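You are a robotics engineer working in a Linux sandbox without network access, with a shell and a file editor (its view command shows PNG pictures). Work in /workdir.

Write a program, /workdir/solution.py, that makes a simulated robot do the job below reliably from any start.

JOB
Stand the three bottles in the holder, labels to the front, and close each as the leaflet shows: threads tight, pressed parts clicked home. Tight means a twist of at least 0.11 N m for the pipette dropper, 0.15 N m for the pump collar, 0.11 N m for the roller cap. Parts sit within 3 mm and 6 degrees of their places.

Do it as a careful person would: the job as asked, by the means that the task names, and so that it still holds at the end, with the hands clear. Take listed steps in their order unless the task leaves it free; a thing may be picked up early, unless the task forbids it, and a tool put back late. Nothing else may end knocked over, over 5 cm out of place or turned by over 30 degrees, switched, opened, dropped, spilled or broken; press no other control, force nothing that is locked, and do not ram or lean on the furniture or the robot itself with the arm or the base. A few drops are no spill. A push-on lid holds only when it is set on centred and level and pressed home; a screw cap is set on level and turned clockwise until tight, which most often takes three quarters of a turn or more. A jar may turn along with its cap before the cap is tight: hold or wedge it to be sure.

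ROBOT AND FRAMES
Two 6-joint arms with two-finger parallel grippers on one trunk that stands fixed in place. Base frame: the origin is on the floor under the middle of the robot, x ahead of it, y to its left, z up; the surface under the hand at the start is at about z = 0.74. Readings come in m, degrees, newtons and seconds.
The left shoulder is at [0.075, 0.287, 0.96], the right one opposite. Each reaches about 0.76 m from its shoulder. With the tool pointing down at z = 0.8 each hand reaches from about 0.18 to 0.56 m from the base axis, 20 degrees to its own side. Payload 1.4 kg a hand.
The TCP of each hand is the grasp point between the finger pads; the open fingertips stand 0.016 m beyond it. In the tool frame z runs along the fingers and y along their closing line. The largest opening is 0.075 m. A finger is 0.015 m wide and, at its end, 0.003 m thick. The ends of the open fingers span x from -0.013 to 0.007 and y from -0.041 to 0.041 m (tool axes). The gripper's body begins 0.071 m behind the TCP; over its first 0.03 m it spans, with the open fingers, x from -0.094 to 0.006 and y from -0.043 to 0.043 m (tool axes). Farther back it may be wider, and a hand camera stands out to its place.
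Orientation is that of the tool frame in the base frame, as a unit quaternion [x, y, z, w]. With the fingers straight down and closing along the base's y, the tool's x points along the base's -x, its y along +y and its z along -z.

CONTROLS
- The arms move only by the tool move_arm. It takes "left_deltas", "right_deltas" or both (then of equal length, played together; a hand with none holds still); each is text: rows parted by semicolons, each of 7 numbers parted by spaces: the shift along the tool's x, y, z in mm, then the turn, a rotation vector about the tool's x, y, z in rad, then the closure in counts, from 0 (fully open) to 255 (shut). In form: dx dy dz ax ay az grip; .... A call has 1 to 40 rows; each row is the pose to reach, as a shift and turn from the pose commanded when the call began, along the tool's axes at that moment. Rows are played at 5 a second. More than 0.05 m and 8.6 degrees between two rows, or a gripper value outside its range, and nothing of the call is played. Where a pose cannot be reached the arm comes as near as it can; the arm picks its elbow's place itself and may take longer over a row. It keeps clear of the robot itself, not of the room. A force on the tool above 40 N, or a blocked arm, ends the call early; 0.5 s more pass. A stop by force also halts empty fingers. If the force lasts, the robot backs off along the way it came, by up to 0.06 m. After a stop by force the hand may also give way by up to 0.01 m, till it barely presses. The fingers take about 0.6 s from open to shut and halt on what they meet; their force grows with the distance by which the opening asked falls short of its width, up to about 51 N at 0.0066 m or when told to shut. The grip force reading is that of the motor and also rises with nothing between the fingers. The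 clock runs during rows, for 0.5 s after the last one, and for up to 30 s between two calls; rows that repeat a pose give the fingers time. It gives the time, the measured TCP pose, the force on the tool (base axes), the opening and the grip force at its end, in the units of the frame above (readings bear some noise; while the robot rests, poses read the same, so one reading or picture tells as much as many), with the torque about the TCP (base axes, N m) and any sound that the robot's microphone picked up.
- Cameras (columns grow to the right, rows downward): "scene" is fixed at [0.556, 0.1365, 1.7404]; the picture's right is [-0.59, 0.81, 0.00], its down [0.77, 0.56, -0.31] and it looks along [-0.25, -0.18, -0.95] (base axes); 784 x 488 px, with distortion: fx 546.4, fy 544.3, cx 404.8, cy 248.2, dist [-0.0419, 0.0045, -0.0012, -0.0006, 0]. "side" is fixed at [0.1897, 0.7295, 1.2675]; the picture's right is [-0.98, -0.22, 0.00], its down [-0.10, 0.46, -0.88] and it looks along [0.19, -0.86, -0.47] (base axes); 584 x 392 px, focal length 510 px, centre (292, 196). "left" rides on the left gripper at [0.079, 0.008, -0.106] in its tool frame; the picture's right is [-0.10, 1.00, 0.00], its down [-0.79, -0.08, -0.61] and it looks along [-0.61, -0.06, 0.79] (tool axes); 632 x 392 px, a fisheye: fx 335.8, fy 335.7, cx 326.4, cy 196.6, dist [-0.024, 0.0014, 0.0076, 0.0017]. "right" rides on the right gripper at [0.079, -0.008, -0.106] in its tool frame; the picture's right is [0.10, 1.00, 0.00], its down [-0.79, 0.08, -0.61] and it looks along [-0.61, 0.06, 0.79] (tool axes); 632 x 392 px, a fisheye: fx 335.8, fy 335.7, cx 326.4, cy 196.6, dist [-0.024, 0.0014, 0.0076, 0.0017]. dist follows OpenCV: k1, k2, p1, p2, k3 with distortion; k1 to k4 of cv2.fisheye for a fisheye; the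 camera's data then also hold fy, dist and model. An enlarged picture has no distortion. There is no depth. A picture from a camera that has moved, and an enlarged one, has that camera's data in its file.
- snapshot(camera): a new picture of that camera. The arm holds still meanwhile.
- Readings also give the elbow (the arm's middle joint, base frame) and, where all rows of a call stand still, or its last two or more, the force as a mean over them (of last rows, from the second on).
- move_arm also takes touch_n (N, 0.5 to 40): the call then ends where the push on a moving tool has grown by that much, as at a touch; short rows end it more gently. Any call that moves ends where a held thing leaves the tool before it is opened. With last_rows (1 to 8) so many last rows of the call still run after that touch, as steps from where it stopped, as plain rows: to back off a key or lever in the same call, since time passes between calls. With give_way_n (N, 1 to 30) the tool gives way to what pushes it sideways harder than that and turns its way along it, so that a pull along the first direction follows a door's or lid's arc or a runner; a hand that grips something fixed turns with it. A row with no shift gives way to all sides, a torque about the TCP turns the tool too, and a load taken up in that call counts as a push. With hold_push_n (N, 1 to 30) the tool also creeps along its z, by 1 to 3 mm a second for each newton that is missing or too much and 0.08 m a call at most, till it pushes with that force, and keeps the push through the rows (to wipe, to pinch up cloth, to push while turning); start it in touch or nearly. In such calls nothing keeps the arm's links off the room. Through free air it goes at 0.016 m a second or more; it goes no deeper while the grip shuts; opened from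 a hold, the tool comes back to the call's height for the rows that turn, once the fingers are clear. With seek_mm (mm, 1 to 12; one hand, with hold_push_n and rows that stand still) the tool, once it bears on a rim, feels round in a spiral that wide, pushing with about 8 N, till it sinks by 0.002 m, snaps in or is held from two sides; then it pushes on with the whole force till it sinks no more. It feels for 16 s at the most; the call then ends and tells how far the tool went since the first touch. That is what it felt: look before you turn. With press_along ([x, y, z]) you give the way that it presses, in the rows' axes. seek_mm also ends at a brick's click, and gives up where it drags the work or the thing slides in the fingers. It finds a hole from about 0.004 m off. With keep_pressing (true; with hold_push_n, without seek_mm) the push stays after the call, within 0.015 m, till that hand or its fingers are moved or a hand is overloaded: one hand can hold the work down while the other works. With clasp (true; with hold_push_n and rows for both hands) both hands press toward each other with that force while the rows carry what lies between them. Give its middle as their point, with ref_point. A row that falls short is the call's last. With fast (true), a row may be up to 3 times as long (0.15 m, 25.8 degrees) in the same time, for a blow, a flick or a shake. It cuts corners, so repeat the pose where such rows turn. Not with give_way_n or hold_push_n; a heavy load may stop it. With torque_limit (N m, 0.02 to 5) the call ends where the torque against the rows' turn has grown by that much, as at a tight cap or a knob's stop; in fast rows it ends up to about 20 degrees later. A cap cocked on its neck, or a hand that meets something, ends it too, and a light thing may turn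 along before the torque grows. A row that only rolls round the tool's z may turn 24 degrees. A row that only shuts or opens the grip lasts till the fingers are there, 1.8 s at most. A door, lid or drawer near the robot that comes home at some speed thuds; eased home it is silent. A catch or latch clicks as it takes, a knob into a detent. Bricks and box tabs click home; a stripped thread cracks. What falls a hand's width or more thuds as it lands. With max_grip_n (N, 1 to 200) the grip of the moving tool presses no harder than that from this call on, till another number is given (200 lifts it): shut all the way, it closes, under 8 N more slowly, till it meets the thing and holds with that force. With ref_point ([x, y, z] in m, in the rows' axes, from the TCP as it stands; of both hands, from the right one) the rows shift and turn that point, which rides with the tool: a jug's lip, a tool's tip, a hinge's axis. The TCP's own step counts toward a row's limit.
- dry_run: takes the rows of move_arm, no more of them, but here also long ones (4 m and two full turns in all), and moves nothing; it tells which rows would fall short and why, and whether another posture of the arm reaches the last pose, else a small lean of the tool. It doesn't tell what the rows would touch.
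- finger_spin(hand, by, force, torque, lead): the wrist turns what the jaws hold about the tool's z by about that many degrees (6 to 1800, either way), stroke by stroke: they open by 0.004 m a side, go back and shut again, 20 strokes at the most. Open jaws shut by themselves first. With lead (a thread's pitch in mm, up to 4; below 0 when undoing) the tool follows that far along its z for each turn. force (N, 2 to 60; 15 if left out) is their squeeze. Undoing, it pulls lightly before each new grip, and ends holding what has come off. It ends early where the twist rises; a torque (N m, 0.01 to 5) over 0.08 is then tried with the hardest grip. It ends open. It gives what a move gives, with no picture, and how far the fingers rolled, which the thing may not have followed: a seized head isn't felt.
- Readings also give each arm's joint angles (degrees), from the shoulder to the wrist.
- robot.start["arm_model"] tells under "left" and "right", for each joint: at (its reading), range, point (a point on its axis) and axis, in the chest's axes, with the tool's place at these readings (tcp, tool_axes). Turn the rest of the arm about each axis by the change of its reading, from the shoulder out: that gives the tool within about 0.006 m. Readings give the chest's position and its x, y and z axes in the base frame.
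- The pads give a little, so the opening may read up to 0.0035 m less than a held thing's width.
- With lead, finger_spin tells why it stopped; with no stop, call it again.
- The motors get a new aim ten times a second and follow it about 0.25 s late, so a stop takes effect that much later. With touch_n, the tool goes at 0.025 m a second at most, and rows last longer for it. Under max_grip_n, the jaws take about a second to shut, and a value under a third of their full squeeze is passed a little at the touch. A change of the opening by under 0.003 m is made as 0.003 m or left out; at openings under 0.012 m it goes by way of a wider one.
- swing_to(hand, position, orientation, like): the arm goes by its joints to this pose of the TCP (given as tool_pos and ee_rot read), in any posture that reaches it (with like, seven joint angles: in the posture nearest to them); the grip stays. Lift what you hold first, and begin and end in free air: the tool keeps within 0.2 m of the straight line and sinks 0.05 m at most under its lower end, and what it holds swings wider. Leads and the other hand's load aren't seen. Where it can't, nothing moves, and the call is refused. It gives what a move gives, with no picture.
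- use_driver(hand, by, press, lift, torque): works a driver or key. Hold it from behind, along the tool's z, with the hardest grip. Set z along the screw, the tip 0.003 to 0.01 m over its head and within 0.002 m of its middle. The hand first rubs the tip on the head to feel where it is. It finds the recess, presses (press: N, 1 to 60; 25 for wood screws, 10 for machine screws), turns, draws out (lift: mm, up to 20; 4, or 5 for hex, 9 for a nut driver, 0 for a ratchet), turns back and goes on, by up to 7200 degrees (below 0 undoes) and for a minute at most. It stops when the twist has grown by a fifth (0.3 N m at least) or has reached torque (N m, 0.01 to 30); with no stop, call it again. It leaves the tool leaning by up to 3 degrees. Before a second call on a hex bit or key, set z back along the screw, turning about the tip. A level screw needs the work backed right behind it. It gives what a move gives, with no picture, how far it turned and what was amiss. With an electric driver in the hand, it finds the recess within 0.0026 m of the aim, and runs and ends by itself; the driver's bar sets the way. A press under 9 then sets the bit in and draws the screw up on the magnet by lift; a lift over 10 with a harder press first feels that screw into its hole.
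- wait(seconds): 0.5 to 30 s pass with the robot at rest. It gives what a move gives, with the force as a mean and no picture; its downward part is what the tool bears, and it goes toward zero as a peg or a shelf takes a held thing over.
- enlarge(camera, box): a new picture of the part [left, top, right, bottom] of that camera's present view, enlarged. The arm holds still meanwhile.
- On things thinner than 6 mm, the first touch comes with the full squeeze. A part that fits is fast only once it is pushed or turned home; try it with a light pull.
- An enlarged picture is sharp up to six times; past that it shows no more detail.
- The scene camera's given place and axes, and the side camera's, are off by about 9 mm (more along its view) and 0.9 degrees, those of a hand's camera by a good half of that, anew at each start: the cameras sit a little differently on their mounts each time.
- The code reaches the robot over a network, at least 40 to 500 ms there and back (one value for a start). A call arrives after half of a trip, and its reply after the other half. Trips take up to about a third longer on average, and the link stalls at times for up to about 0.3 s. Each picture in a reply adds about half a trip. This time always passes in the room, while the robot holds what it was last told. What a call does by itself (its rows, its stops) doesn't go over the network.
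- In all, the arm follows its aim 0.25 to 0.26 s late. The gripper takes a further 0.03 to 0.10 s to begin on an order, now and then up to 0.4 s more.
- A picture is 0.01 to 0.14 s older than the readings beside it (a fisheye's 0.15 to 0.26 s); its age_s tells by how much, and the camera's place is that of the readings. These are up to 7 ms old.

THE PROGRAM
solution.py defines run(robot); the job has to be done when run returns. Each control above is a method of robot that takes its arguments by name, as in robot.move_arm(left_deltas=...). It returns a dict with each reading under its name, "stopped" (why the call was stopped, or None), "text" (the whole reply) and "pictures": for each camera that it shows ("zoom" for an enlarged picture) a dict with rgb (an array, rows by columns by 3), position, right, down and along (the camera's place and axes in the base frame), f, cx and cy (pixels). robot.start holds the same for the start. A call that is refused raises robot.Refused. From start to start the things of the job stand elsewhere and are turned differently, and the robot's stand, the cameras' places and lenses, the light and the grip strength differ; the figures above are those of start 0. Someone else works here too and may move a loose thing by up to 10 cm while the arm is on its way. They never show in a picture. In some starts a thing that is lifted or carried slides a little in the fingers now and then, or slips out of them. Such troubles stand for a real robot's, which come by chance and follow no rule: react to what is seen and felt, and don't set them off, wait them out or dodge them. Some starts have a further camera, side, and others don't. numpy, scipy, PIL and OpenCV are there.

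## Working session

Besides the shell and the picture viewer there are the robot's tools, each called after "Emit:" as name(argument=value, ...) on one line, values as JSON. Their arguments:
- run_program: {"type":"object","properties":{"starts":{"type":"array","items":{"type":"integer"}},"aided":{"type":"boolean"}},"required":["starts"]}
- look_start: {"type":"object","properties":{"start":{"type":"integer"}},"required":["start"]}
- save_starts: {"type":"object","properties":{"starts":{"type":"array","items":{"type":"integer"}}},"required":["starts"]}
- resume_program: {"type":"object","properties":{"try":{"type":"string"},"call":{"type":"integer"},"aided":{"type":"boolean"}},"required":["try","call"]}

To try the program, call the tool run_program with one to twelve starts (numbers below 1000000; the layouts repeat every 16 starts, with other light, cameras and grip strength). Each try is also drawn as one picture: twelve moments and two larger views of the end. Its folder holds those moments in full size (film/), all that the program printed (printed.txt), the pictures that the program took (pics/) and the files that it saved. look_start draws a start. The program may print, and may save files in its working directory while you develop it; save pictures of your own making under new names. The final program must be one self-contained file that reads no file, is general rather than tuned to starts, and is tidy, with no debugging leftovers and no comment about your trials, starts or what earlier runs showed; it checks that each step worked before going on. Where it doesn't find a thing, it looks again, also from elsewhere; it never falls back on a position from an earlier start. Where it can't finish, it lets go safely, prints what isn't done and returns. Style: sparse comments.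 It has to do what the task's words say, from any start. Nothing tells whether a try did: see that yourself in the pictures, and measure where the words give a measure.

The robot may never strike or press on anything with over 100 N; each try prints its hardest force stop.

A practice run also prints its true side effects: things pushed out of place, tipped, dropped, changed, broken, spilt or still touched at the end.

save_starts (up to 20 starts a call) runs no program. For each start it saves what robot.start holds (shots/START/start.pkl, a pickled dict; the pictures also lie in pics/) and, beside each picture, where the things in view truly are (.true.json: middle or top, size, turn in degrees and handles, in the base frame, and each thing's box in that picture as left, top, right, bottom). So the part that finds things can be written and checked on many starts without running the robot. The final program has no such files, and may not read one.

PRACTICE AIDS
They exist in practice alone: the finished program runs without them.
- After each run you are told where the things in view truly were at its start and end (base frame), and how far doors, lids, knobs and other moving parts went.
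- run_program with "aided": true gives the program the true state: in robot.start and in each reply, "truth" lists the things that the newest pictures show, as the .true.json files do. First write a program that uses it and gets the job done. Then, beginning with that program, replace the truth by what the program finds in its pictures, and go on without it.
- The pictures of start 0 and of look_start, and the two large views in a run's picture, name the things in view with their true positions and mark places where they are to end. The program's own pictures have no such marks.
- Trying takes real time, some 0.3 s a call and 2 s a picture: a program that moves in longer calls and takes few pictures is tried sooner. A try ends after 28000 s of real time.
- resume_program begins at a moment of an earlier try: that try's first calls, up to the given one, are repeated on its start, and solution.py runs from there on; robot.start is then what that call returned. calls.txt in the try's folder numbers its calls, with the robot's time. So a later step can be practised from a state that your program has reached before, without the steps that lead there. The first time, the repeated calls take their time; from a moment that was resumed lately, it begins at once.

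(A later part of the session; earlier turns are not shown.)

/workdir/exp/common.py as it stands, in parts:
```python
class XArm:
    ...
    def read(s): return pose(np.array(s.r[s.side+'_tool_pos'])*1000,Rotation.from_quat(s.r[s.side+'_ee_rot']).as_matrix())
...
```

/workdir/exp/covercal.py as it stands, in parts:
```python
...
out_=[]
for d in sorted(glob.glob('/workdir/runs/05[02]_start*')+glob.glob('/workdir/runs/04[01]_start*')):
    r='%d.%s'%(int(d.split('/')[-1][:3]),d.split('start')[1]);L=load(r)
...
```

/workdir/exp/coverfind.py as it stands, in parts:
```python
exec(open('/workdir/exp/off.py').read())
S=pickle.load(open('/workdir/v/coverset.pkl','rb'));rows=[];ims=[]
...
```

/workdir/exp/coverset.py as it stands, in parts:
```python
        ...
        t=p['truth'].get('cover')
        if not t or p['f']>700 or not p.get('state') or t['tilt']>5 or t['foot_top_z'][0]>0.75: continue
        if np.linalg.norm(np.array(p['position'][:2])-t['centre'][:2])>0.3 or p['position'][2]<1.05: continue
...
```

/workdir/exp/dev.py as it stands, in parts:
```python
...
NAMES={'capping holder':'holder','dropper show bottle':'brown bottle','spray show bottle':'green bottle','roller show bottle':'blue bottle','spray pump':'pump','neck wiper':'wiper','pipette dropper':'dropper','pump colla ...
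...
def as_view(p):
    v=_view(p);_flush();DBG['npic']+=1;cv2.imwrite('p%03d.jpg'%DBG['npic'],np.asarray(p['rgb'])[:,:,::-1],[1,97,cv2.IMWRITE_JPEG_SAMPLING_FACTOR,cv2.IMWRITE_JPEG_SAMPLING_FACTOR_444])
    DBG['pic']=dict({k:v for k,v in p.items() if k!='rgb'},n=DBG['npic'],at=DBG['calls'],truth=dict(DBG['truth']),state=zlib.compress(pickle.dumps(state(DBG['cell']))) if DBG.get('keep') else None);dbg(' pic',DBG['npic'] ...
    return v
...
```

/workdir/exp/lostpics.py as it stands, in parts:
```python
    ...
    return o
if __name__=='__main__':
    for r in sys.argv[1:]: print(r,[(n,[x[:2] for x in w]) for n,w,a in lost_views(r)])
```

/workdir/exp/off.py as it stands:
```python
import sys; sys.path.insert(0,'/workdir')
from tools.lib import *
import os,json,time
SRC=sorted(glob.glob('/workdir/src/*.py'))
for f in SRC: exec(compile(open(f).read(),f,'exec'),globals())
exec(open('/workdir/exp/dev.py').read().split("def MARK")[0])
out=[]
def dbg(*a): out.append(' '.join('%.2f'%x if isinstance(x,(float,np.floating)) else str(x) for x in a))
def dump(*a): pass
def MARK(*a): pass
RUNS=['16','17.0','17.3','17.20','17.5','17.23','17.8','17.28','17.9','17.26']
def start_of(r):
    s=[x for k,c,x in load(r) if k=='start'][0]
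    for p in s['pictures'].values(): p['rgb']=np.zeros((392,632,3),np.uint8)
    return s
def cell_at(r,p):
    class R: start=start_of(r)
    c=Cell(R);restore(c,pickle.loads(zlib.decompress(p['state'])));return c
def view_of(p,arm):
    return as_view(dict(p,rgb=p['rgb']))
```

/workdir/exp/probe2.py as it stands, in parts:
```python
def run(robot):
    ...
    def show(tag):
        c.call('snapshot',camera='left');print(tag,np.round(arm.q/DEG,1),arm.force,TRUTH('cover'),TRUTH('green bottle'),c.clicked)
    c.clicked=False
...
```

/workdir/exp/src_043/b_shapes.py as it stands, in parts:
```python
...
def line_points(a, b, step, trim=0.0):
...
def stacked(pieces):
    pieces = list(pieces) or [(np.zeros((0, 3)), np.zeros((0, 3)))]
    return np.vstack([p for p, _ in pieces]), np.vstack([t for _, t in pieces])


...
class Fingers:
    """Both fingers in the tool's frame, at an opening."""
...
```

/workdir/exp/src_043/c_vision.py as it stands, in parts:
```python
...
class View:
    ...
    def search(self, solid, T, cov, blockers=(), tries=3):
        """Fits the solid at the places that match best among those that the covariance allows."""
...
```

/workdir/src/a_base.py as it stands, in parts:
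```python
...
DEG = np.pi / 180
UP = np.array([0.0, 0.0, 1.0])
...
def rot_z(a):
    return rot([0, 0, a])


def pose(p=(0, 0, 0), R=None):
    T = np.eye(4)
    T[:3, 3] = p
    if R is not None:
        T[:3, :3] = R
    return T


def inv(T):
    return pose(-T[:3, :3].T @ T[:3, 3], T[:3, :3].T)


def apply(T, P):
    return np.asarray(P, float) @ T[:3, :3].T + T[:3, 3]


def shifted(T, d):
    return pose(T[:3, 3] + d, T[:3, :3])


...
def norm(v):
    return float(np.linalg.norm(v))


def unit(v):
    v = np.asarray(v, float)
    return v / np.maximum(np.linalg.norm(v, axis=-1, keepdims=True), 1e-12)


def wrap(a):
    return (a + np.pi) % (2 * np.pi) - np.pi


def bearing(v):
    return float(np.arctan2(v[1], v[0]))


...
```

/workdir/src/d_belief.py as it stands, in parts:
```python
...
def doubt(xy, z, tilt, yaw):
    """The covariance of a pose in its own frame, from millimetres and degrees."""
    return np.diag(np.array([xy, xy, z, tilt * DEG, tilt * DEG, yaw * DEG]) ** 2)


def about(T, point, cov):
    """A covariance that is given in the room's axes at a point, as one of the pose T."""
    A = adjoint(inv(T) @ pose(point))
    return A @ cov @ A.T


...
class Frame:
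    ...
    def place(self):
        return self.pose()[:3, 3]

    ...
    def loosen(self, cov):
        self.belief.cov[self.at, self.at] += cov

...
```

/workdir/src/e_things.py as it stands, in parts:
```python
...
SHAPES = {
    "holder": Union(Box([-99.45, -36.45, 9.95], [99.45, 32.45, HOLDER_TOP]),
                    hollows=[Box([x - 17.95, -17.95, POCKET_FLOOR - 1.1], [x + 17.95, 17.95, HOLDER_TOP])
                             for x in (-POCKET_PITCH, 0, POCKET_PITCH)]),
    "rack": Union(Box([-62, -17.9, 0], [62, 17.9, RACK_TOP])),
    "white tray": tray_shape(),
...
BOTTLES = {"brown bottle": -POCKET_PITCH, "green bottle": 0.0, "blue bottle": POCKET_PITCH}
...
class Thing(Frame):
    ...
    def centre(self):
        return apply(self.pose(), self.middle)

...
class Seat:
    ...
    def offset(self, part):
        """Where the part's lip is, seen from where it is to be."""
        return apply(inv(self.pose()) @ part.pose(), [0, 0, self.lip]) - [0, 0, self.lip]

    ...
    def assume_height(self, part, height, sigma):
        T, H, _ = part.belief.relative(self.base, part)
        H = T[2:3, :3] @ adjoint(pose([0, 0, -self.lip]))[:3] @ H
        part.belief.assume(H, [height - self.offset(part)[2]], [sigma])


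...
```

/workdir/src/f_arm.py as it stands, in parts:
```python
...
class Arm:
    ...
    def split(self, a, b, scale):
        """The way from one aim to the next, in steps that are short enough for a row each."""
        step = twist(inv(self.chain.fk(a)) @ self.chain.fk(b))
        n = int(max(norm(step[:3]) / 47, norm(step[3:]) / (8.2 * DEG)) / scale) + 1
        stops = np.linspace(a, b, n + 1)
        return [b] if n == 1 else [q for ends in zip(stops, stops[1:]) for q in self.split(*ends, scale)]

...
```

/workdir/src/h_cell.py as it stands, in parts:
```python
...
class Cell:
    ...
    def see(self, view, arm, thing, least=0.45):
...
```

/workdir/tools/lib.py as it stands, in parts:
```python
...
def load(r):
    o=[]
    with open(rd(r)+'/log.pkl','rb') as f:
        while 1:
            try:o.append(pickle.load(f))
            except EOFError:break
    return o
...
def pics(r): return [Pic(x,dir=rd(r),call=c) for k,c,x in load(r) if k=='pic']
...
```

View /workdir/v/a.jpg

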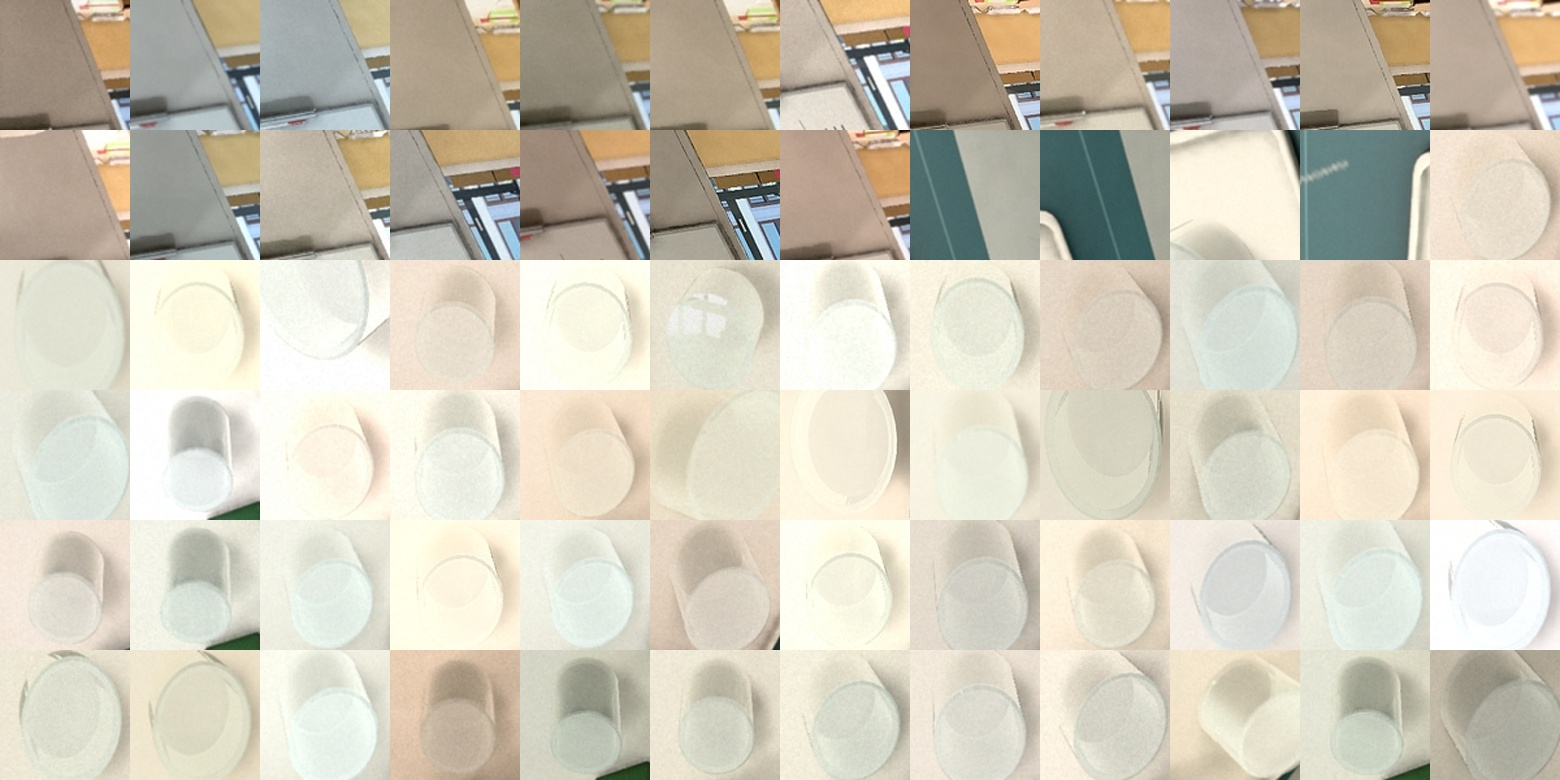

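```bash
cd /workdir && cat > exp/covermodel.py <<'EOF'
exec(open('/workdir/exp/off.py').read())
import multiprocessing as mp
class Rings:
    """cover with extra edges"""
    def __init__(s,extra): s.base=SHAPES['cover'];s.extra=extra
    def hull(s): return s.base.hull()
    def inside(s,P): return np.zeros(P.shape[:-1],bool)
    def edges(s,eye,step):
        out=[];toward=bearing(eye);away=norm(eye[:2])
        for kind,r,z in s.extra:
            if kind=='sil':
                if r<away:
                    for a in toward+np.arccos(r/away)*np.array([-1,1]): out.append(line_points([r*np.cos(a),r*np.sin(a),z[0]],[r*np.cos(a),r*np.sin(a),z[1]],step))
                continue
            n=max(10,int(2*np.pi*r/step));a=toward+(np.arange(n)+.5)*2*np.pi/n
            if kind=='near': a=a[away*np.cos(a-toward)>r]
            if kind=='far': a=a[away*np.cos(a-toward)<r]
            out.append((np.c_[r*np.cos(a),r*np.sin(a),z+0*a],np.c_[-np.sin(a),np.cos(a),0*a]))
        return stacked(out)
B=[('all',16.66,46.96),('near',16.66,0),('sil',16.66,(0,46.96))]
V={'now':SHAPES['cover'],
   'lid':Rings(B+[('near',16.66,45.0)]),
   'lid+in':Rings(B+[('near',16.66,45.0),('near',14.1,1.0)]),
   'lid+in+sil':Rings(B+[('near',16.66,45.0),('near',14.1,1.0),('sil',14.1,(1,45))]),
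   'lidall+in+sil':Rings(B+[('all',16.66,45.0),('all',14.1,1.0),('sil',14.1,(1,45))])}
def data():
    D=[]
    for d in sorted(glob.glob('/workdir/runs/05[02]_start*')+glob.glob('/workdir/runs/04[01]_start*')):
        r='%d.%s'%(int(d.split('/')[-1][:3]),d.split('start')[1]);k=0
        for p in pics(r):
            f=[f for f in p['fits'] if f[0]=='cover' and f[2]];b=[f for f in p['fits'] if f[0] in('green bottle','?') and f[2]]
            t=p['truth'].get('cover')
            if not(f and b and t and p['f']>600 and t['foot_top_z'][0]>0.826 and p.get('state')): continue
            c=cell_at(r,p);g=c.things['green bottle'];tb=p['truth']['green bottle']
            if not any(a.held is c.things['cover'] for a in c.arms): continue
            Tb=b[-1][1].copy();Tb[:3,3]*=1+g.size.share
            yaw=bearing(g.pose()[:3,0]);yaw+=wrap(4*(tb['yaw']*DEG-yaw))/4
            rel=rot_z(-yaw)@(np.array(t['centre'])-tb['centre'])*1000+[0,0,37.4]
            D.append(dict(run=r,n=p['n'],p=dict(p,state=None,fits=None),T=f[-1][1],bl=f[-1][3],ref=apply(Tb,rel)));k+=1
            if k>=8: break
    return D
if not os.path.exists('/workdir/v/covermodel.pkl'): pickle.dump(data(),open('/workdir/v/covermodel.pkl','wb'))
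D=pickle.load(open('/workdir/v/covermodel.pkl','rb'))
def solid(n): return Fingers(n[1],n[2]) if n[0]=='F' else SHAPES.get(n)
def one(d):
    cv2.setNumThreads(1)
    p=Pic(d['p']);v=as_view(dict(p,rgb=p['rgb']));bl=[(solid(n),T) for n,T in d['bl'] if solid(n) is not None];o=[]
    c0=apply(d['T'],[0,0,23.5]);ray=unit(c0)
    for name,S in V.items():
        e=[]
        for k in(-3,0,3):
            T=shifted(d['T'],d['ref']-c0+k*ray);cov=about(T,apply(T,[0,0,23.5]),doubt(2,2,3,0.01))+doubt(.1,.1,.1,.1)
            f=v.search(S,T,cov,bl);e.append([(apply(f.T,[0,0,23.5])-d['ref'])@ray,f.support,f.weakest])
        o.append(e)
    return o,np.arcsin(unit(inv(d['T'])[:3,3]-[0,0,23])[2])/DEG
if __name__=='__main__':
    R=mp.Pool(2).map(one,D);E=np.array([r[0] for r in R]);el=np.array([r[1] for r in R]);print(len(D),np.percentile(el,[0,10,50,90,100]))
    for lo,hi in((-90,25),(25,40),(40,90)):
        m=(el>lo)&(el<=hi);print('elev',lo,hi,m.sum())
        for i,name in enumerate(V):
            e=E[m,i];print('  %-14s depth err'%name,np.percentile(e[...,0],[1,5,25,50,75,95,99]),'spread',np.percentile(np.ptp(e[...,0],axis=1),[50,90,99]),'sup',np.percentile(e[...,1],[1,10,50]),'weak',np.percentile(e[...,2],[1,10,50]))
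    for r in('52.138','40.100','52.159'):
        m=np.array([d['run']==r for d in D]);print(r,el[m].mean(),E[m][...,0].mean((0,2)),E[m][...,0].std((0,2)))
EOF
time python3 exp/covermodel.py
```

```text
169 [-4.33 18.61 32.26 38.28 69.14]
elev -90 25 53
  now            depth err [-2.79 -1.65 -0.42  0.13  1.11  4.38  8.58] spread [0.02 5.09 8.96] sup [0.52 0.59 0.68] weak [0.2  0.38 0.49]
  lid            depth err [-2.87 -1.61 -0.59  0.    1.13  4.34  6.1 ] spread [0.02 4.32 6.26] sup [0.43 0.51 0.66] weak [0.27 0.32 0.49]
  lid+in         depth err [-2.54 -1.69 -0.57 -0.27  0.9   3.89  5.04] spread [0.01 2.98 5.55] sup [0.44 0.48 0.67] weak [0.28 0.34 0.53]
  lid+in+sil     depth err [-2.17 -1.71 -0.44  0.    0.84  2.26  4.44] spread [0.02 1.28 5.03] sup [0.42 0.45 0.62] weak [0.28 0.36 0.49]
  lidall+in+sil  depth err [-2.19 -1.34 -0.22  0.41  1.34  3.15  4.57] spread [0.02 1.59 3.57] sup [0.38 0.43 0.54] weak [0.17 0.32 0.44]
elev 25 40 100
  now            depth err [-1.64 -1.41 -0.49  0.09  0.6   1.94  5.63] spread [0.02 0.15 5.73] sup [0.58 0.65 0.74] weak [0.33 0.41 0.56]
  lid            depth err [-1.64 -1.41 -0.49  0.07  0.62  1.94  5.71] spread [0.02 0.06 3.82] sup [0.61 0.66 0.76] weak [0.35 0.43 0.61]
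  lid+in         depth err [-1.63 -1.38 -0.5   0.06  0.54  1.53  1.98] spread [0.02 0.05 0.1 ] sup [0.63 0.68 0.76] weak [0.44 0.48 0.62]
  lid+in+sil     depth err [-1.58 -1.37 -0.46  0.03  0.52  1.61  1.98] spread [0.02 0.07 0.51] sup [0.58 0.61 0.7 ] weak [0.42 0.45 0.54]
  lidall+in+sil  depth err [-1.6  -0.91 -0.06  0.46  1.04  2.05  2.53] spread [0.06 0.35 1.49] sup [0.48 0.54 0.65] weak [0.35 0.42 0.52]
elev 40 90 16
  now            depth err [-7.32 -6.92 -3.28 -1.98 -1.15  0.51  4.34] spread [ 0.04  4.5  13.43] sup [0.51 0.63 0.73] weak [0.19 0.3  0.53]
  lid            depth err [-7.36 -6.86 -3.72 -0.59 -0.08  1.48  3.75] spread [ 0.04  6.2  10.13] sup [0.47 0.52 0.72] weak [0.16 0.2  0.54]
  lid+in         depth err [-9.33 -7.01 -3.7  -0.7  -0.09  0.17  0.22] spread [0.06 6.12 8.2 ] sup [0.44 0.48 0.71] weak [0.17 0.23 0.53]
  lid+in+sil     depth err [-9.44 -7.02 -3.6  -0.66 -0.01  0.27  6.59] spread [ 0.09  9.96 16.86] sup [0.41 0.44 0.64] weak [0.23 0.27 0.46]
  lidall+in+sil  depth err [-8.1  -6.94 -3.27 -0.51  0.21  0.55  4.3 ] spread [ 0.1   7.7  10.87] sup [0.35 0.37 0.53] weak [0.14 0.2  0.38]
52.138 18.605049235401786 [-0.58 -0.38 -0.54 -0.51 -0.16] [0.51 0.66 0.5  0.5  0.49]
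40.100 15.167167070064163 [3.02 2.79 2.26 1.42 2.4 ] [3.07 1.98 1.75 1.2  1.16]
52.159 32.81957072137195 [1.1  1.23 0.62 0.61 1.06] [1.36 1.62 0.31 0.31 0.38]
real	6m25.160s
user	12m15.433s
sys	0m2.537s
```

```bash
cd /workdir && for r in 052_start138 040_start100 052_start159; do echo == $r; awk '/===== held cover/{f=1} f' runs/$r/log.txt | grep -v "  pic\| pic \|holder\|green bottle  sup\|swung\|TEXT" | head -34 | cut -c1-210; done
```

```text
== 052_start138
[386] ===== held cover t=811 real 1074
[386]  turn 40.000 cost 2.569 rise 0.000
[388]   fit cover  sup 0.65 weak 0.47 n 311 surprise 4.6 [ 0.57 -0.23 -3.17 -0.04 -0.72 -0.03] size -0.4%
[389] ===== over cover t=816 real 1082
[389]  turn 40.000 cost 0.444 rise 0.000
[391]   settle [3, 4] [-0.12  0.15 -0.06 -0.15  0.1  -0.  ]
[392]   fit cover  sup 0.56 weak 0.37 n 226 surprise 0.4 [ 0.08 -0.01 -0.   -0.02 -0.04 -0.  ] size -0.3%
[392]  line up [-0.61 -1.06] aim [0. 0.] gap 28.739 tilt [-1.09 -2.42 -0.39] <cover [ 481 -116  864  912] y-125 t2> <green  [ 482 -115  754  828] y-65 t0>
[393]   settle [3, 4] [ 0.09  0.18 -0.06  0.12 -0.13 -0.03]
[394]   fit cover  sup 0.57 weak 0.39 n 228 surprise 0.4 [ 0.07 -0.01 -0.01  0.01 -0.04 -0.  ] size -0.3%
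[394]  line up [-0.32 -0.16] aim [0. 0.] gap 28.665 tilt [-0.98 -2.35 -0.28] <cover [ 481 -115  864  912] y-124 t2> <green  [ 482 -115  754  828] y-65 t0>
[396]  rubbed [-0.31 -1.21 13.65]
[397]   fit cover  sup 0.61 weak 0.38 n 229 surprise 1.1 [ 0.11  0.05  0.04  0.04 -0.01 -0.  ] size -0.3%
[397]  seen [-0.6  -1.42 15.22] <cover [ 478 -112  834  882] y-124 t1> <green  [ 482 -115  754  828] y-67 t0>
[397]  resting [-1.79  0.26] expected [-0.32 -0.16] size -0.36%
[397]  turn 40.000 cost 0.390 rise 0.000
[400]   settle [3, 4] [-0.04 -0.12 -0.05  0.61  0.01  0.02]
[401]   fit green bottle SLIP sup 0.59 weak 0.41 n 382 surprise 0.9 [ 0.81  0.28  1.95  0.17 -0.15  0.79] size -0.1%
[401]   fit cover  sup 0.60 weak 0.40 n 252 surprise 2.5 [-0.06 -0.23  0.01  0.06 -0.03 -0.01] size -0.4%
[401]  line up [-1.81  1.16] aim [ 0.2 -0.2] gap 28.779 tilt [-1.12 -2.32 -0.56] <cover [ 481 -113  864  912] y-124 t2> <green  [ 483 -115  754  828] y-64 t0>
[402]   settle [3, 4] [-0.04 -0.   -0.    0.13  0.04 -0.02]
[403]   fit cover  sup 0.55 weak 0.37 n 251 surprise 1.8 [-0.05 -0.16  0.    0.04 -0.04 -0.  ] size -0.4%
[403]  line up [0.15 0.21] aim [ 0.2 -0.2] gap 30.380 tilt [-1.03 -2.91 -0.42] <cover [ 483 -114  865  914] y-124 t2> <green  [ 483 -115  754  828] y-64 t0>
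[405]  rubbed [-0.69  0.95 13.79]
[406]   fit cover  sup 0.61 weak 0.40 n 226 surprise 2.3 [ 0.14  0.19  0.04  0.03 -0.02  0.  ] size -0.4%
[406]  seen [-0.35 -0.23 14.73] <cover [ 479 -111  834  881] y-124 t1> <green  [ 483 -115  754  828] y-64 t0>
[406]  resting [-0.69  0.62] expected [0.15 0.21] size -0.43%
[406]  turn 40.000 cost 0.401 rise 0.000
[408]   settle [3, 4] [-0.03  0.28 -0.09  0.44  0.19 -0.06]
[409]   fit cover  sup 0.59 weak 0.37 n 251 surprise 2.0 [-0.02 -0.19  0.02  0.05 -0.04 -0.  ] size -0.4%
[409]  line up [-1.14  0.4 ] aim [ 0.82 -0.61] gap 26.130 tilt [-1.16 -2.13 -0.12] <cover [ 481 -114  861  909] y-123 t2> <green  [ 483 -115  754  828] y-64 t0>
[410]   settle [3, 4] [-0.01  0.23  0.03 -0.03  0.03  0.04]
[411]   fit cover  sup 0.60 weak 0.35 n 248 surprise 1.9 [-0.04 -0.19  0.02  0.03 -0.03 -0.  ] size -0.4%
[411]  line up [ 0.41 -0.64] aim [ 0.82 -0.61] gap 27.601 tilt [-1.24 -2.62 -0.05] <cover [ 483 -115  862  911] y-123 t2> <green  [ 483 -115  754  828] y-64 t0>
== 040_start100
[413] ===== held cover t=816 real 1073
[413]  turn 350.000 cost 0.016 rise 0.000
[415]   fit cover  sup 0.54 weak 0.34 n 298 surprise 0.5 [-0.06  0.05  0.   -0.04  0.09  0.01] size -0.5%
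[416]   fit green bottle SLIP sup 0.76 weak 0.59 n 127 surprise 0.8 [ 1.06  0.29 -0.4   0.24 -0.08  0.61] size -0.7%
[416] ===== over cover t=821 real 1082
[416]  turn 350.000 cost 0.014 rise 0.000
[418]   settle [3, 4] [ 0.08 -0.11  0.11  0.06  0.21 -0.11]
[419]   fit pump  sup 0.70 weak 0.53 n 64 surprise 3.0 [ 0.28 -0.09 -0.38 -0.11  0.37 -0.03] size -0.4%
[419]   fit collar  sup 0.79 weak 0.61 n 180 surprise 1.2 [ 0.01 -0.11  0.1  -0.1   0.1   0.03] size -0.2%
[419]   fit button  sup 0.66 weak 0.31 n 139 surprise 2.0 [ 0.04 -0.06  0.29 -0.06  0.14  0.02] size -0.4%
[419]   fit cover  sup 0.56 weak 0.30 n 217 surprise 1.0 [-0.1  -0.01  0.   -0.01 -0.1   0.01] size -0.6%
[419]  line up [-2.08  0.52] aim [0. 0.] gap 29.624 tilt [ 2.5  -2.04  0.22] <cover [ 546 -157  862  913] y-160 t6> <green  [ 546 -159  754  828] y-24 t0>
[420]   settle [3, 4] [ 0.02 -0.14  0.02  0.33  0.08  0.03]
[421]   fit pump  sup 0.67 weak 0.44 n 67 surprise 1.7 [ 0.16  0.04 -0.12 -0.03  0.08 -0.02] size -0.4%
[421]   fit collar  sup 0.78 weak 0.59 n 177 surprise 0.6 [ 0.03 -0.04  0.04 -0.04  0.03  0.01] size -0.3%
[421]   fit button  sup 0.72 weak 0.31 n 147 surprise 0.8 [ 0.16 -0.06 -0.04 -0.05  0.09  0.01] size -0.6%
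[421]   fit cover  sup 0.56 weak 0.28 n 217 surprise 1.1 [-0.03  0.07  0.01 -0.06 -0.1   0.01] size -0.6%
[421]  line up [-1.14 -0.15] aim [0. 0.] gap 30.545 tilt [ 2.56 -2.35  0.15] <cover [ 547 -158  863  914] y-161 t6> <green  [ 546 -159  754  828] y-24 t0>
[422]   settle [3, 4] [-0.14 -0.13 -0.05  0.21  0.17 -0.03]
[423]   fit pump  sup 0.68 weak 0.44 n 66 surprise 0.8 [ 0.06  0.01 -0.08  0.    0.   -0.  ] size -0.3%
[423]   fit collar  sup 0.79 weak 0.58 n 176 surprise 0.6 [ 0.04 -0.02  0.03 -0.    0.05  0.01] size -0.3%
[423]   fit button  sup 0.70 weak 0.33 n 147 surprise 0.6 [ 0.13 -0.07 -0.05 -0.    0.01  0.  ] size -0.7%
[423]   fit cover  sup 0.56 weak 0.32 n 212 surprise 0.9 [-0.01  0.07  0.01 -0.02 -0.08  0.01] size -0.6%
[423]  line up [-0.4  -0.17] aim [0. 0.] gap 31.187 tilt [ 2.79 -2.4   0.21] <cover [ 547 -158  864  914] y-161 t6> <green  [ 546 -159  754  828] y-24 t0>
[425]  rubbed [-0.03 -0.11 15.14]
[426]   NOT SEEN pump  sup 0.00 weak 0.00 n 0 surprise 13.6 [-1.18  0.53 -1.12  0.   -0.    0.  ] size -0.3%
[426]   fit collar  sup 0.78 weak 0.41 n 70 surprise 1.8 [-0.18  0.11 -0.03 -0.12 -0.16 -0.  ] size -0.3%
[426]   NOT SEEN button  sup 0.00 weak 0.00 n 0 surprise 13.2 [ 0.36 -1.42 -1.27  0.   -0.   -0.  ] size -0.7%
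[426]   fit cover  sup 0.56 weak 0.41 n 223 surprise 0.9 [ 0.01 -0.02 -0.03 -0.09 -0.06  0.  ] size -0.6%
[426]  seen [-0.24 -0.15 15.6 ] <cover [ 543 -159  832  881] y-161 t3> <green  [ 546 -159  754  829] y-24 t1>
[426]  resting [-0.59 -0.08] expected [-0.4  -0.17] size -0.71%
[426]  turn 350.000 cost 0.014 rise 0.000
[428]   settle [3, 4] [-0.01 -0.34  0.02  0.56  0.11 -0.  ]
[429]   fit pump  sup 0.67 weak 0.41 n 66 surprise 0.9 [ 0.02 -0.02 -0.15 -0.02  0.   -0.  ] size -0.3%
== 052_start159
[558] ===== held cover t=1004 real 1379
[558]  turn 40.000 cost 0.080 rise 0.000
[560]   fit cover  sup 0.66 weak 0.36 n 323 surprise 1.0 [ 0.22 -0.03 -0.1  -0.23 -0.17 -0.  ] size -1.2%
[561] ===== over cover t=1009 real 1385
[561]  turn 40.000 cost 0.097 rise 0.000
[563]   settle [3, 4] [-0.04  0.17 -0.04 -0.21 -0.01 -0.01]
[564]   fit cover  sup 0.54 weak 0.28 n 251 surprise 1.2 [-0.    0.09  0.04  0.13  0.05  0.  ] size -1.2%
[564]  line up [-1.51 -3.22] aim [0. 0.] gap 29.914 tilt [ 0.15 -3.34 -0.75] <cover [518  29 862 911] y-126 t2> <green  [517  34 754 828] y-69 t0>
[565]   settle [3, 4] [-0.16  0.13  0.03  0.11  0.05 -0.01]
[566]   fit cover  sup 0.53 weak 0.28 n 253 surprise 0.7 [ 0.02  0.07  0.01  0.02 -0.04 -0.  ] size -1.2%
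[566]  line up [-0.9  -0.12] aim [0. 0.] gap 29.741 tilt [ 0.99 -3.22 -0.37] <cover [518  32 862 910] y-125 t2> <green  [517  34 754 828] y-69 t0>
[567]   settle [3, 4] [ 0.05  0.11  0.02  0.11 -0.05  0.  ]
[568]   fit cover  sup 0.53 weak 0.26 n 254 surprise 0.7 [ 0.03 -0.01  0.02 -0.05 -0.06 -0.  ] size -1.2%
[568]  line up [-0.3   0.72] aim [0. 0.] gap 29.881 tilt [ 1.14 -3.31 -0.24] <cover [519  33 862 911] y-125 t2> <green  [517  34 754 828] y-69 t0>
[570]  rubbed [-1.03  0.37 17.09]
[571]   fit cover  sup 0.57 weak 0.34 n 249 surprise 0.7 [ 0.02  0.07 -0.01  0.01 -0.01 -0.  ] size -1.2%
[571]  seen [-0.55  0.24 17.41] <cover [515  35 834 882] y-125 t1> <green  [517  34 754 828] y-68 t0>
[571]  resting [0.24 0.47] expected [-0.3   0.72] size -1.13%
[571]  turn 40.000 cost 0.129 rise 0.000
[573]   settle [3, 4] [-0.04 -0.1   0.08  0.06 -0.01 -0.06]
[574]   fit cover  sup 0.56 weak 0.28 n 254 surprise 0.4 [-0.    0.04 -0.01  0.01 -0.02 -0.  ] size -1.1%
[574]  line up [-1.7 -1.3] aim [-0.2 -0.6] gap 31.226 tilt [ 0.21 -3.21 -0.29] <cover [518  31 864 912] y-125 t2> <green  [517  34 754 828] y-68 t0>
[575]   settle [3, 4] [-0.04 -0.01 -0.07  0.07  0.03 -0.02]
[576]   fit cover  sup 0.50 weak 0.23 n 254 surprise 0.8 [ 0.   -0.02  0.03  0.06  0.06  0.  ] size -1.1%
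[576]  line up [ 0.1  -1.05] aim [-0.2 -0.6] gap 31.739 tilt [ 0.55 -3.5  -0.2 ] <cover [519  31 864 912] y-125 t2> <green  [517  34 754 828] y-68 t0>
[578]  rubbed [ 0.24  0.05 17.16]
[579]   fit cover  sup 0.61 weak 0.33 n 248 surprise 0.3 [ 0.    0.03  0.   -0.   -0.02 -0.  ] size -1.1%
[579]  seen [ 0.81 -0.27 17.27] <cover [515  34 834 882] y-125 t1> <green  [517  34 754 828] y-68 t0>
[579]  resting [ 0.18 -0.95] expected [ 0.1  -1.05] size -1.08%
[579]  turn 40.000 cost 0.134 rise 0.000
[581]   settle [3, 4] [ 0.03  0.32 -0.08 -0.07  0.06  0.03]
[582]   fit cover  sup 0.55 weak 0.30 n 253 surprise 0.5 [-0.    0.02  0.02  0.01 -0.04 -0.  ] size -1.1%
[582]  line up [-0.41 -0.03] aim [-0.84  0.15] gap 28.307 tilt [-0.26 -3.18 -0.12] <cover [519  32 861 909] y-125 t2> <green  [517  34 754 828] y-68 t0>
[584]  rubbed [-0.28 -0.64 16.56]
```

```bash
cd /workdir && cat > exp/missfix.py <<'EOF'
exec(open('/workdir/exp/off.py').read())
import multiprocessing as mp,re
TN={v:k for k,v in NAMES.items()}
def cases():
    o=[]
    for d in sorted(glob.glob('/workdir/runs/05[02]_start*')+glob.glob('/workdir/runs/04[01]_start*')):
        r='%d.%s'%(int(d.split('/')[-1][:3]),d.split('start')[1]);n=None;k=0
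        for l in open(d+'/log.txt'):
            m=re.search(r' pic (\d+) ',l)
            if m: n=int(m.group(1))
            if '===== over' in l: k=0
            if ' resting ' in l: o.append((r,n,k));k+=1
    return o
def one(a):
    cv2.setNumThreads(1)
    r,n,k=a;p=[p for p in pics(r) if p['n']==n][0];res=[]
    for sig in(0,1.5,3):
        c=cell_at(r,p);arm=[a for a in c.arms if a.held][0];part=arm.held;seat=c.seats[part.name]
        if part.name in BOTTLES or part.name in('pump','dropper'): return
        v=as_view(dict(p,rgb=p['rgb']));c.see(v,arm,seat.base);c.see(v,arm,part)
        tp,tb=p['truth'].get(part.name),p['truth'].get(seat.base.name)
        if not tp or not tb: return
        def err(): return part.centre()-apply(seat.base.pose(),[0,0,37.4])-(np.array(tp['centre'])-tb['centre'])*1000
        ray=unit(part.centre()-arm.camera.place());e0=err();dz=seat.offset(part)[2]-seat.entry
        if sig:
            w=np.r_[ray@part.pose()[:3,:3],0,0,0];part.loosen(sig**2*np.outer(w,w))
        if seat.offset(part)[2]>seat.caught: seat.assume_height(part,seat.entry-.3,.6)
        e1=err();c.see(v,arm,seat.base);c.see(v,arm,part);res.append((e1,err()))
    return dict(r=r,n=n,k=k,name=part.name,ray=ray,e0=e0,dz=dz,res=res)
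if __name__=='__main__':
    C=cases();print(len(C));R=[x for x in mp.Pool(2).map(one,C,1) if x];pickle.dump(R,open('/workdir/v/missfix.pkl','wb'))
    for x in R:
        u=unit(x['ray']*[1,1,0]);w=np.cross(UP,u);f=lambda e:'%5.1f %4.1f %4.1f'%(e@u,e@w,e[2])
        if x['k'] in(0,3) and norm(x['e0'][:2])>1.2: print('%-7s %3d %d %-6s rz %.2f dz %5.1f | e0 %s |'%(x['r'],x['n'],x['k'],x['name'],x['ray'][2],x['dz'],f(x['e0'])),' | '.join('%5.1f>%5.1f'%(a@u,b@u) for a,b in x['res']))
    for name in sorted({x['name'] for x in R}):
        X=[x for x in R if x['name']==name];print(name,len(X),'first',sum(x['k']==0 for x in X),'rms e0 %.2f'%np.sqrt(np.mean([x['e0'][:2]@x['e0'][:2] for x in X])),np.sqrt(np.mean([[[e[:2]@e[:2] for e in y] for y in x['res']] for x in X],0)).ravel())
EOF
time python3 exp/missfix.py
```

```text
85
40.100  155 0 cover  rz -0.20 dz  -2.0 | e0   2.9  0.2 -2.1 |   2.5>  2.5 |   1.1>  2.4 |  -1.2>  2.4
40.100  167 3 cover  rz -0.27 dz  -3.0 | e0   6.1  0.5 -3.1 |   6.1>  6.1 |   6.1>  6.2 |   6.1>  6.2
40.106   74 0 wiper  rz -0.58 dz  -0.7 | e0   1.6  0.2 -1.1 |   1.4>  1.4 |   1.2>  1.3 |   1.1>  1.3
40.107   79 0 wiper  rz -0.50 dz   0.6 | e0  -1.2 -0.8  1.2 |  -0.7> -0.8 |  -0.1> -0.7 |   0.2> -0.7
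40.107  182 0 ball   rz -0.56 dz  -2.5 | e0   1.9 -0.0 -1.4 |   1.1>  1.0 |  -0.2>  0.9 |  -0.9>  0.9
40.108  151 0 cover  rz -0.60 dz   2.0 | e0  -2.6  0.4  1.9 |  -1.9> -2.0 |  -0.5> -1.9 |   0.2> -1.9
40.108  166 0 ball   rz -0.30 dz  -1.4 | e0   2.3 -0.4 -0.3 |   1.9>  1.9 |   1.0>  2.0 |  -0.1>  2.1
40.111  114 0 wiper  rz 0.06 dz   0.1 | e0  -1.4 -0.3 -0.3 |  -1.3> -1.4 |  -1.5> -5.5 |  -1.9> -5.7
40.111  149 0 wiper  rz -0.65 dz  -1.3 | e0   1.9 -0.0 -1.7 |   1.6>  1.6 |   1.1>  1.6 |   0.8>  1.6
41.112  119 0 button rz -0.76 dz  -0.6 | e0   1.8 -1.3 -0.7 |   1.7>  1.6 |   1.5>  1.7 |   1.5>  1.7
41.113  126 0 button rz -0.67 dz  -2.6 | e0   2.1 -0.4 -0.6 |   1.3>  1.4 |   0.2>  1.3 |  -0.2>  1.8
41.115  142 0 cover  rz -0.41 dz  -0.9 | e0   2.3 -0.1 -1.0 |   2.2>  2.2 |   1.7>  2.2 |   1.3>  2.2
41.116  143 0 button rz -0.56 dz  -2.8 | e0   2.7  0.4 -0.8 |   1.9>  1.9 |   0.3>  1.6 |  -0.4>  1.6
41.124  160 0 ball   rz -0.37 dz  -1.3 | e0   2.8  0.2 -1.3 |   2.3>  2.3 |   1.5>  2.4 |   0.8>  2.4
41.126  170 0 ball   rz -0.58 dz  -1.4 | e0   2.1  0.6 -1.3 |   1.8>  1.7 |   1.1>  1.7 |   0.8>  1.7
41.143  224 0 button rz -0.46 dz  -2.8 | e0   1.6  0.2  2.2 |   0.8>  0.9 |  -1.2>  0.7 |  -2.4>  0.7
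50.117   73 0 wiper  rz -0.57 dz  -1.4 | e0   1.4  0.1 -1.8 |   0.9>  0.9 |   0.3>  0.9 |   0.0>  0.9
50.132  171 0 ball   rz -0.50 dz  -1.1 | e0   1.0  0.8  1.0 |   0.6>  0.6 |   0.1>  0.6 |  -0.2>  0.6
50.140  160 0 ball   rz -0.29 dz  -0.5 | e0   1.8  0.7 -0.4 |   1.7>  1.6 |   1.6>  1.4 |   1.3>  1.3
52.138  143 0 cover  rz -0.33 dz  -1.7 | e0   4.6  0.6 -2.8 |   4.2>  4.1 |   3.0>  4.2 |   1.8>  4.2
52.138  152 3 cover  rz -0.32 dz  -1.7 | e0   5.1 -0.2 -1.8 |   4.9>  4.9 |   3.6> -0.3 |   2.3> -0.6
52.142  165 0 cover  rz -0.37 dz   2.1 | e0  -2.9  0.2  2.0 |  -2.4> -2.5 |  -0.2> -2.3 |   1.5> -2.3
52.159  162 0 cover  rz -0.54 dz   0.5 | e0   2.0  1.0 -0.6 |   2.2>  2.2 |   2.8>  0.4 |   3.0>  0.3
52.159  172 3 cover  rz -0.55 dz   0.2 | e0   2.9  0.7 -0.9 |   3.0>  3.0 |   3.4>  3.1 |   3.6>  0.3
52.159  185 0 ball   rz -0.52 dz  -2.4 | e0   1.1 -0.7 -0.4 |   0.3>  0.2 |  -1.2>  0.2 |  -2.0>  0.3
ball 16 first 10 rms e0 1.55 [1.31 1.56 1.17 1.28 1.34 1.3 ]
button 6 first 5 rms e0 1.88 [1.35 1.37 1.23 1.26 1.74 1.37]
cover 24 first 7 rms e0 4.76 [4.52 4.42 3.47 2.92 2.72 2.86]
wiper 28 first 13 rms e0 1.32 [1.27 1.3  1.24 2.06 1.35 2.42]
real	1m48.507s
user	3m19.717s
sys	0m4.883s
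```

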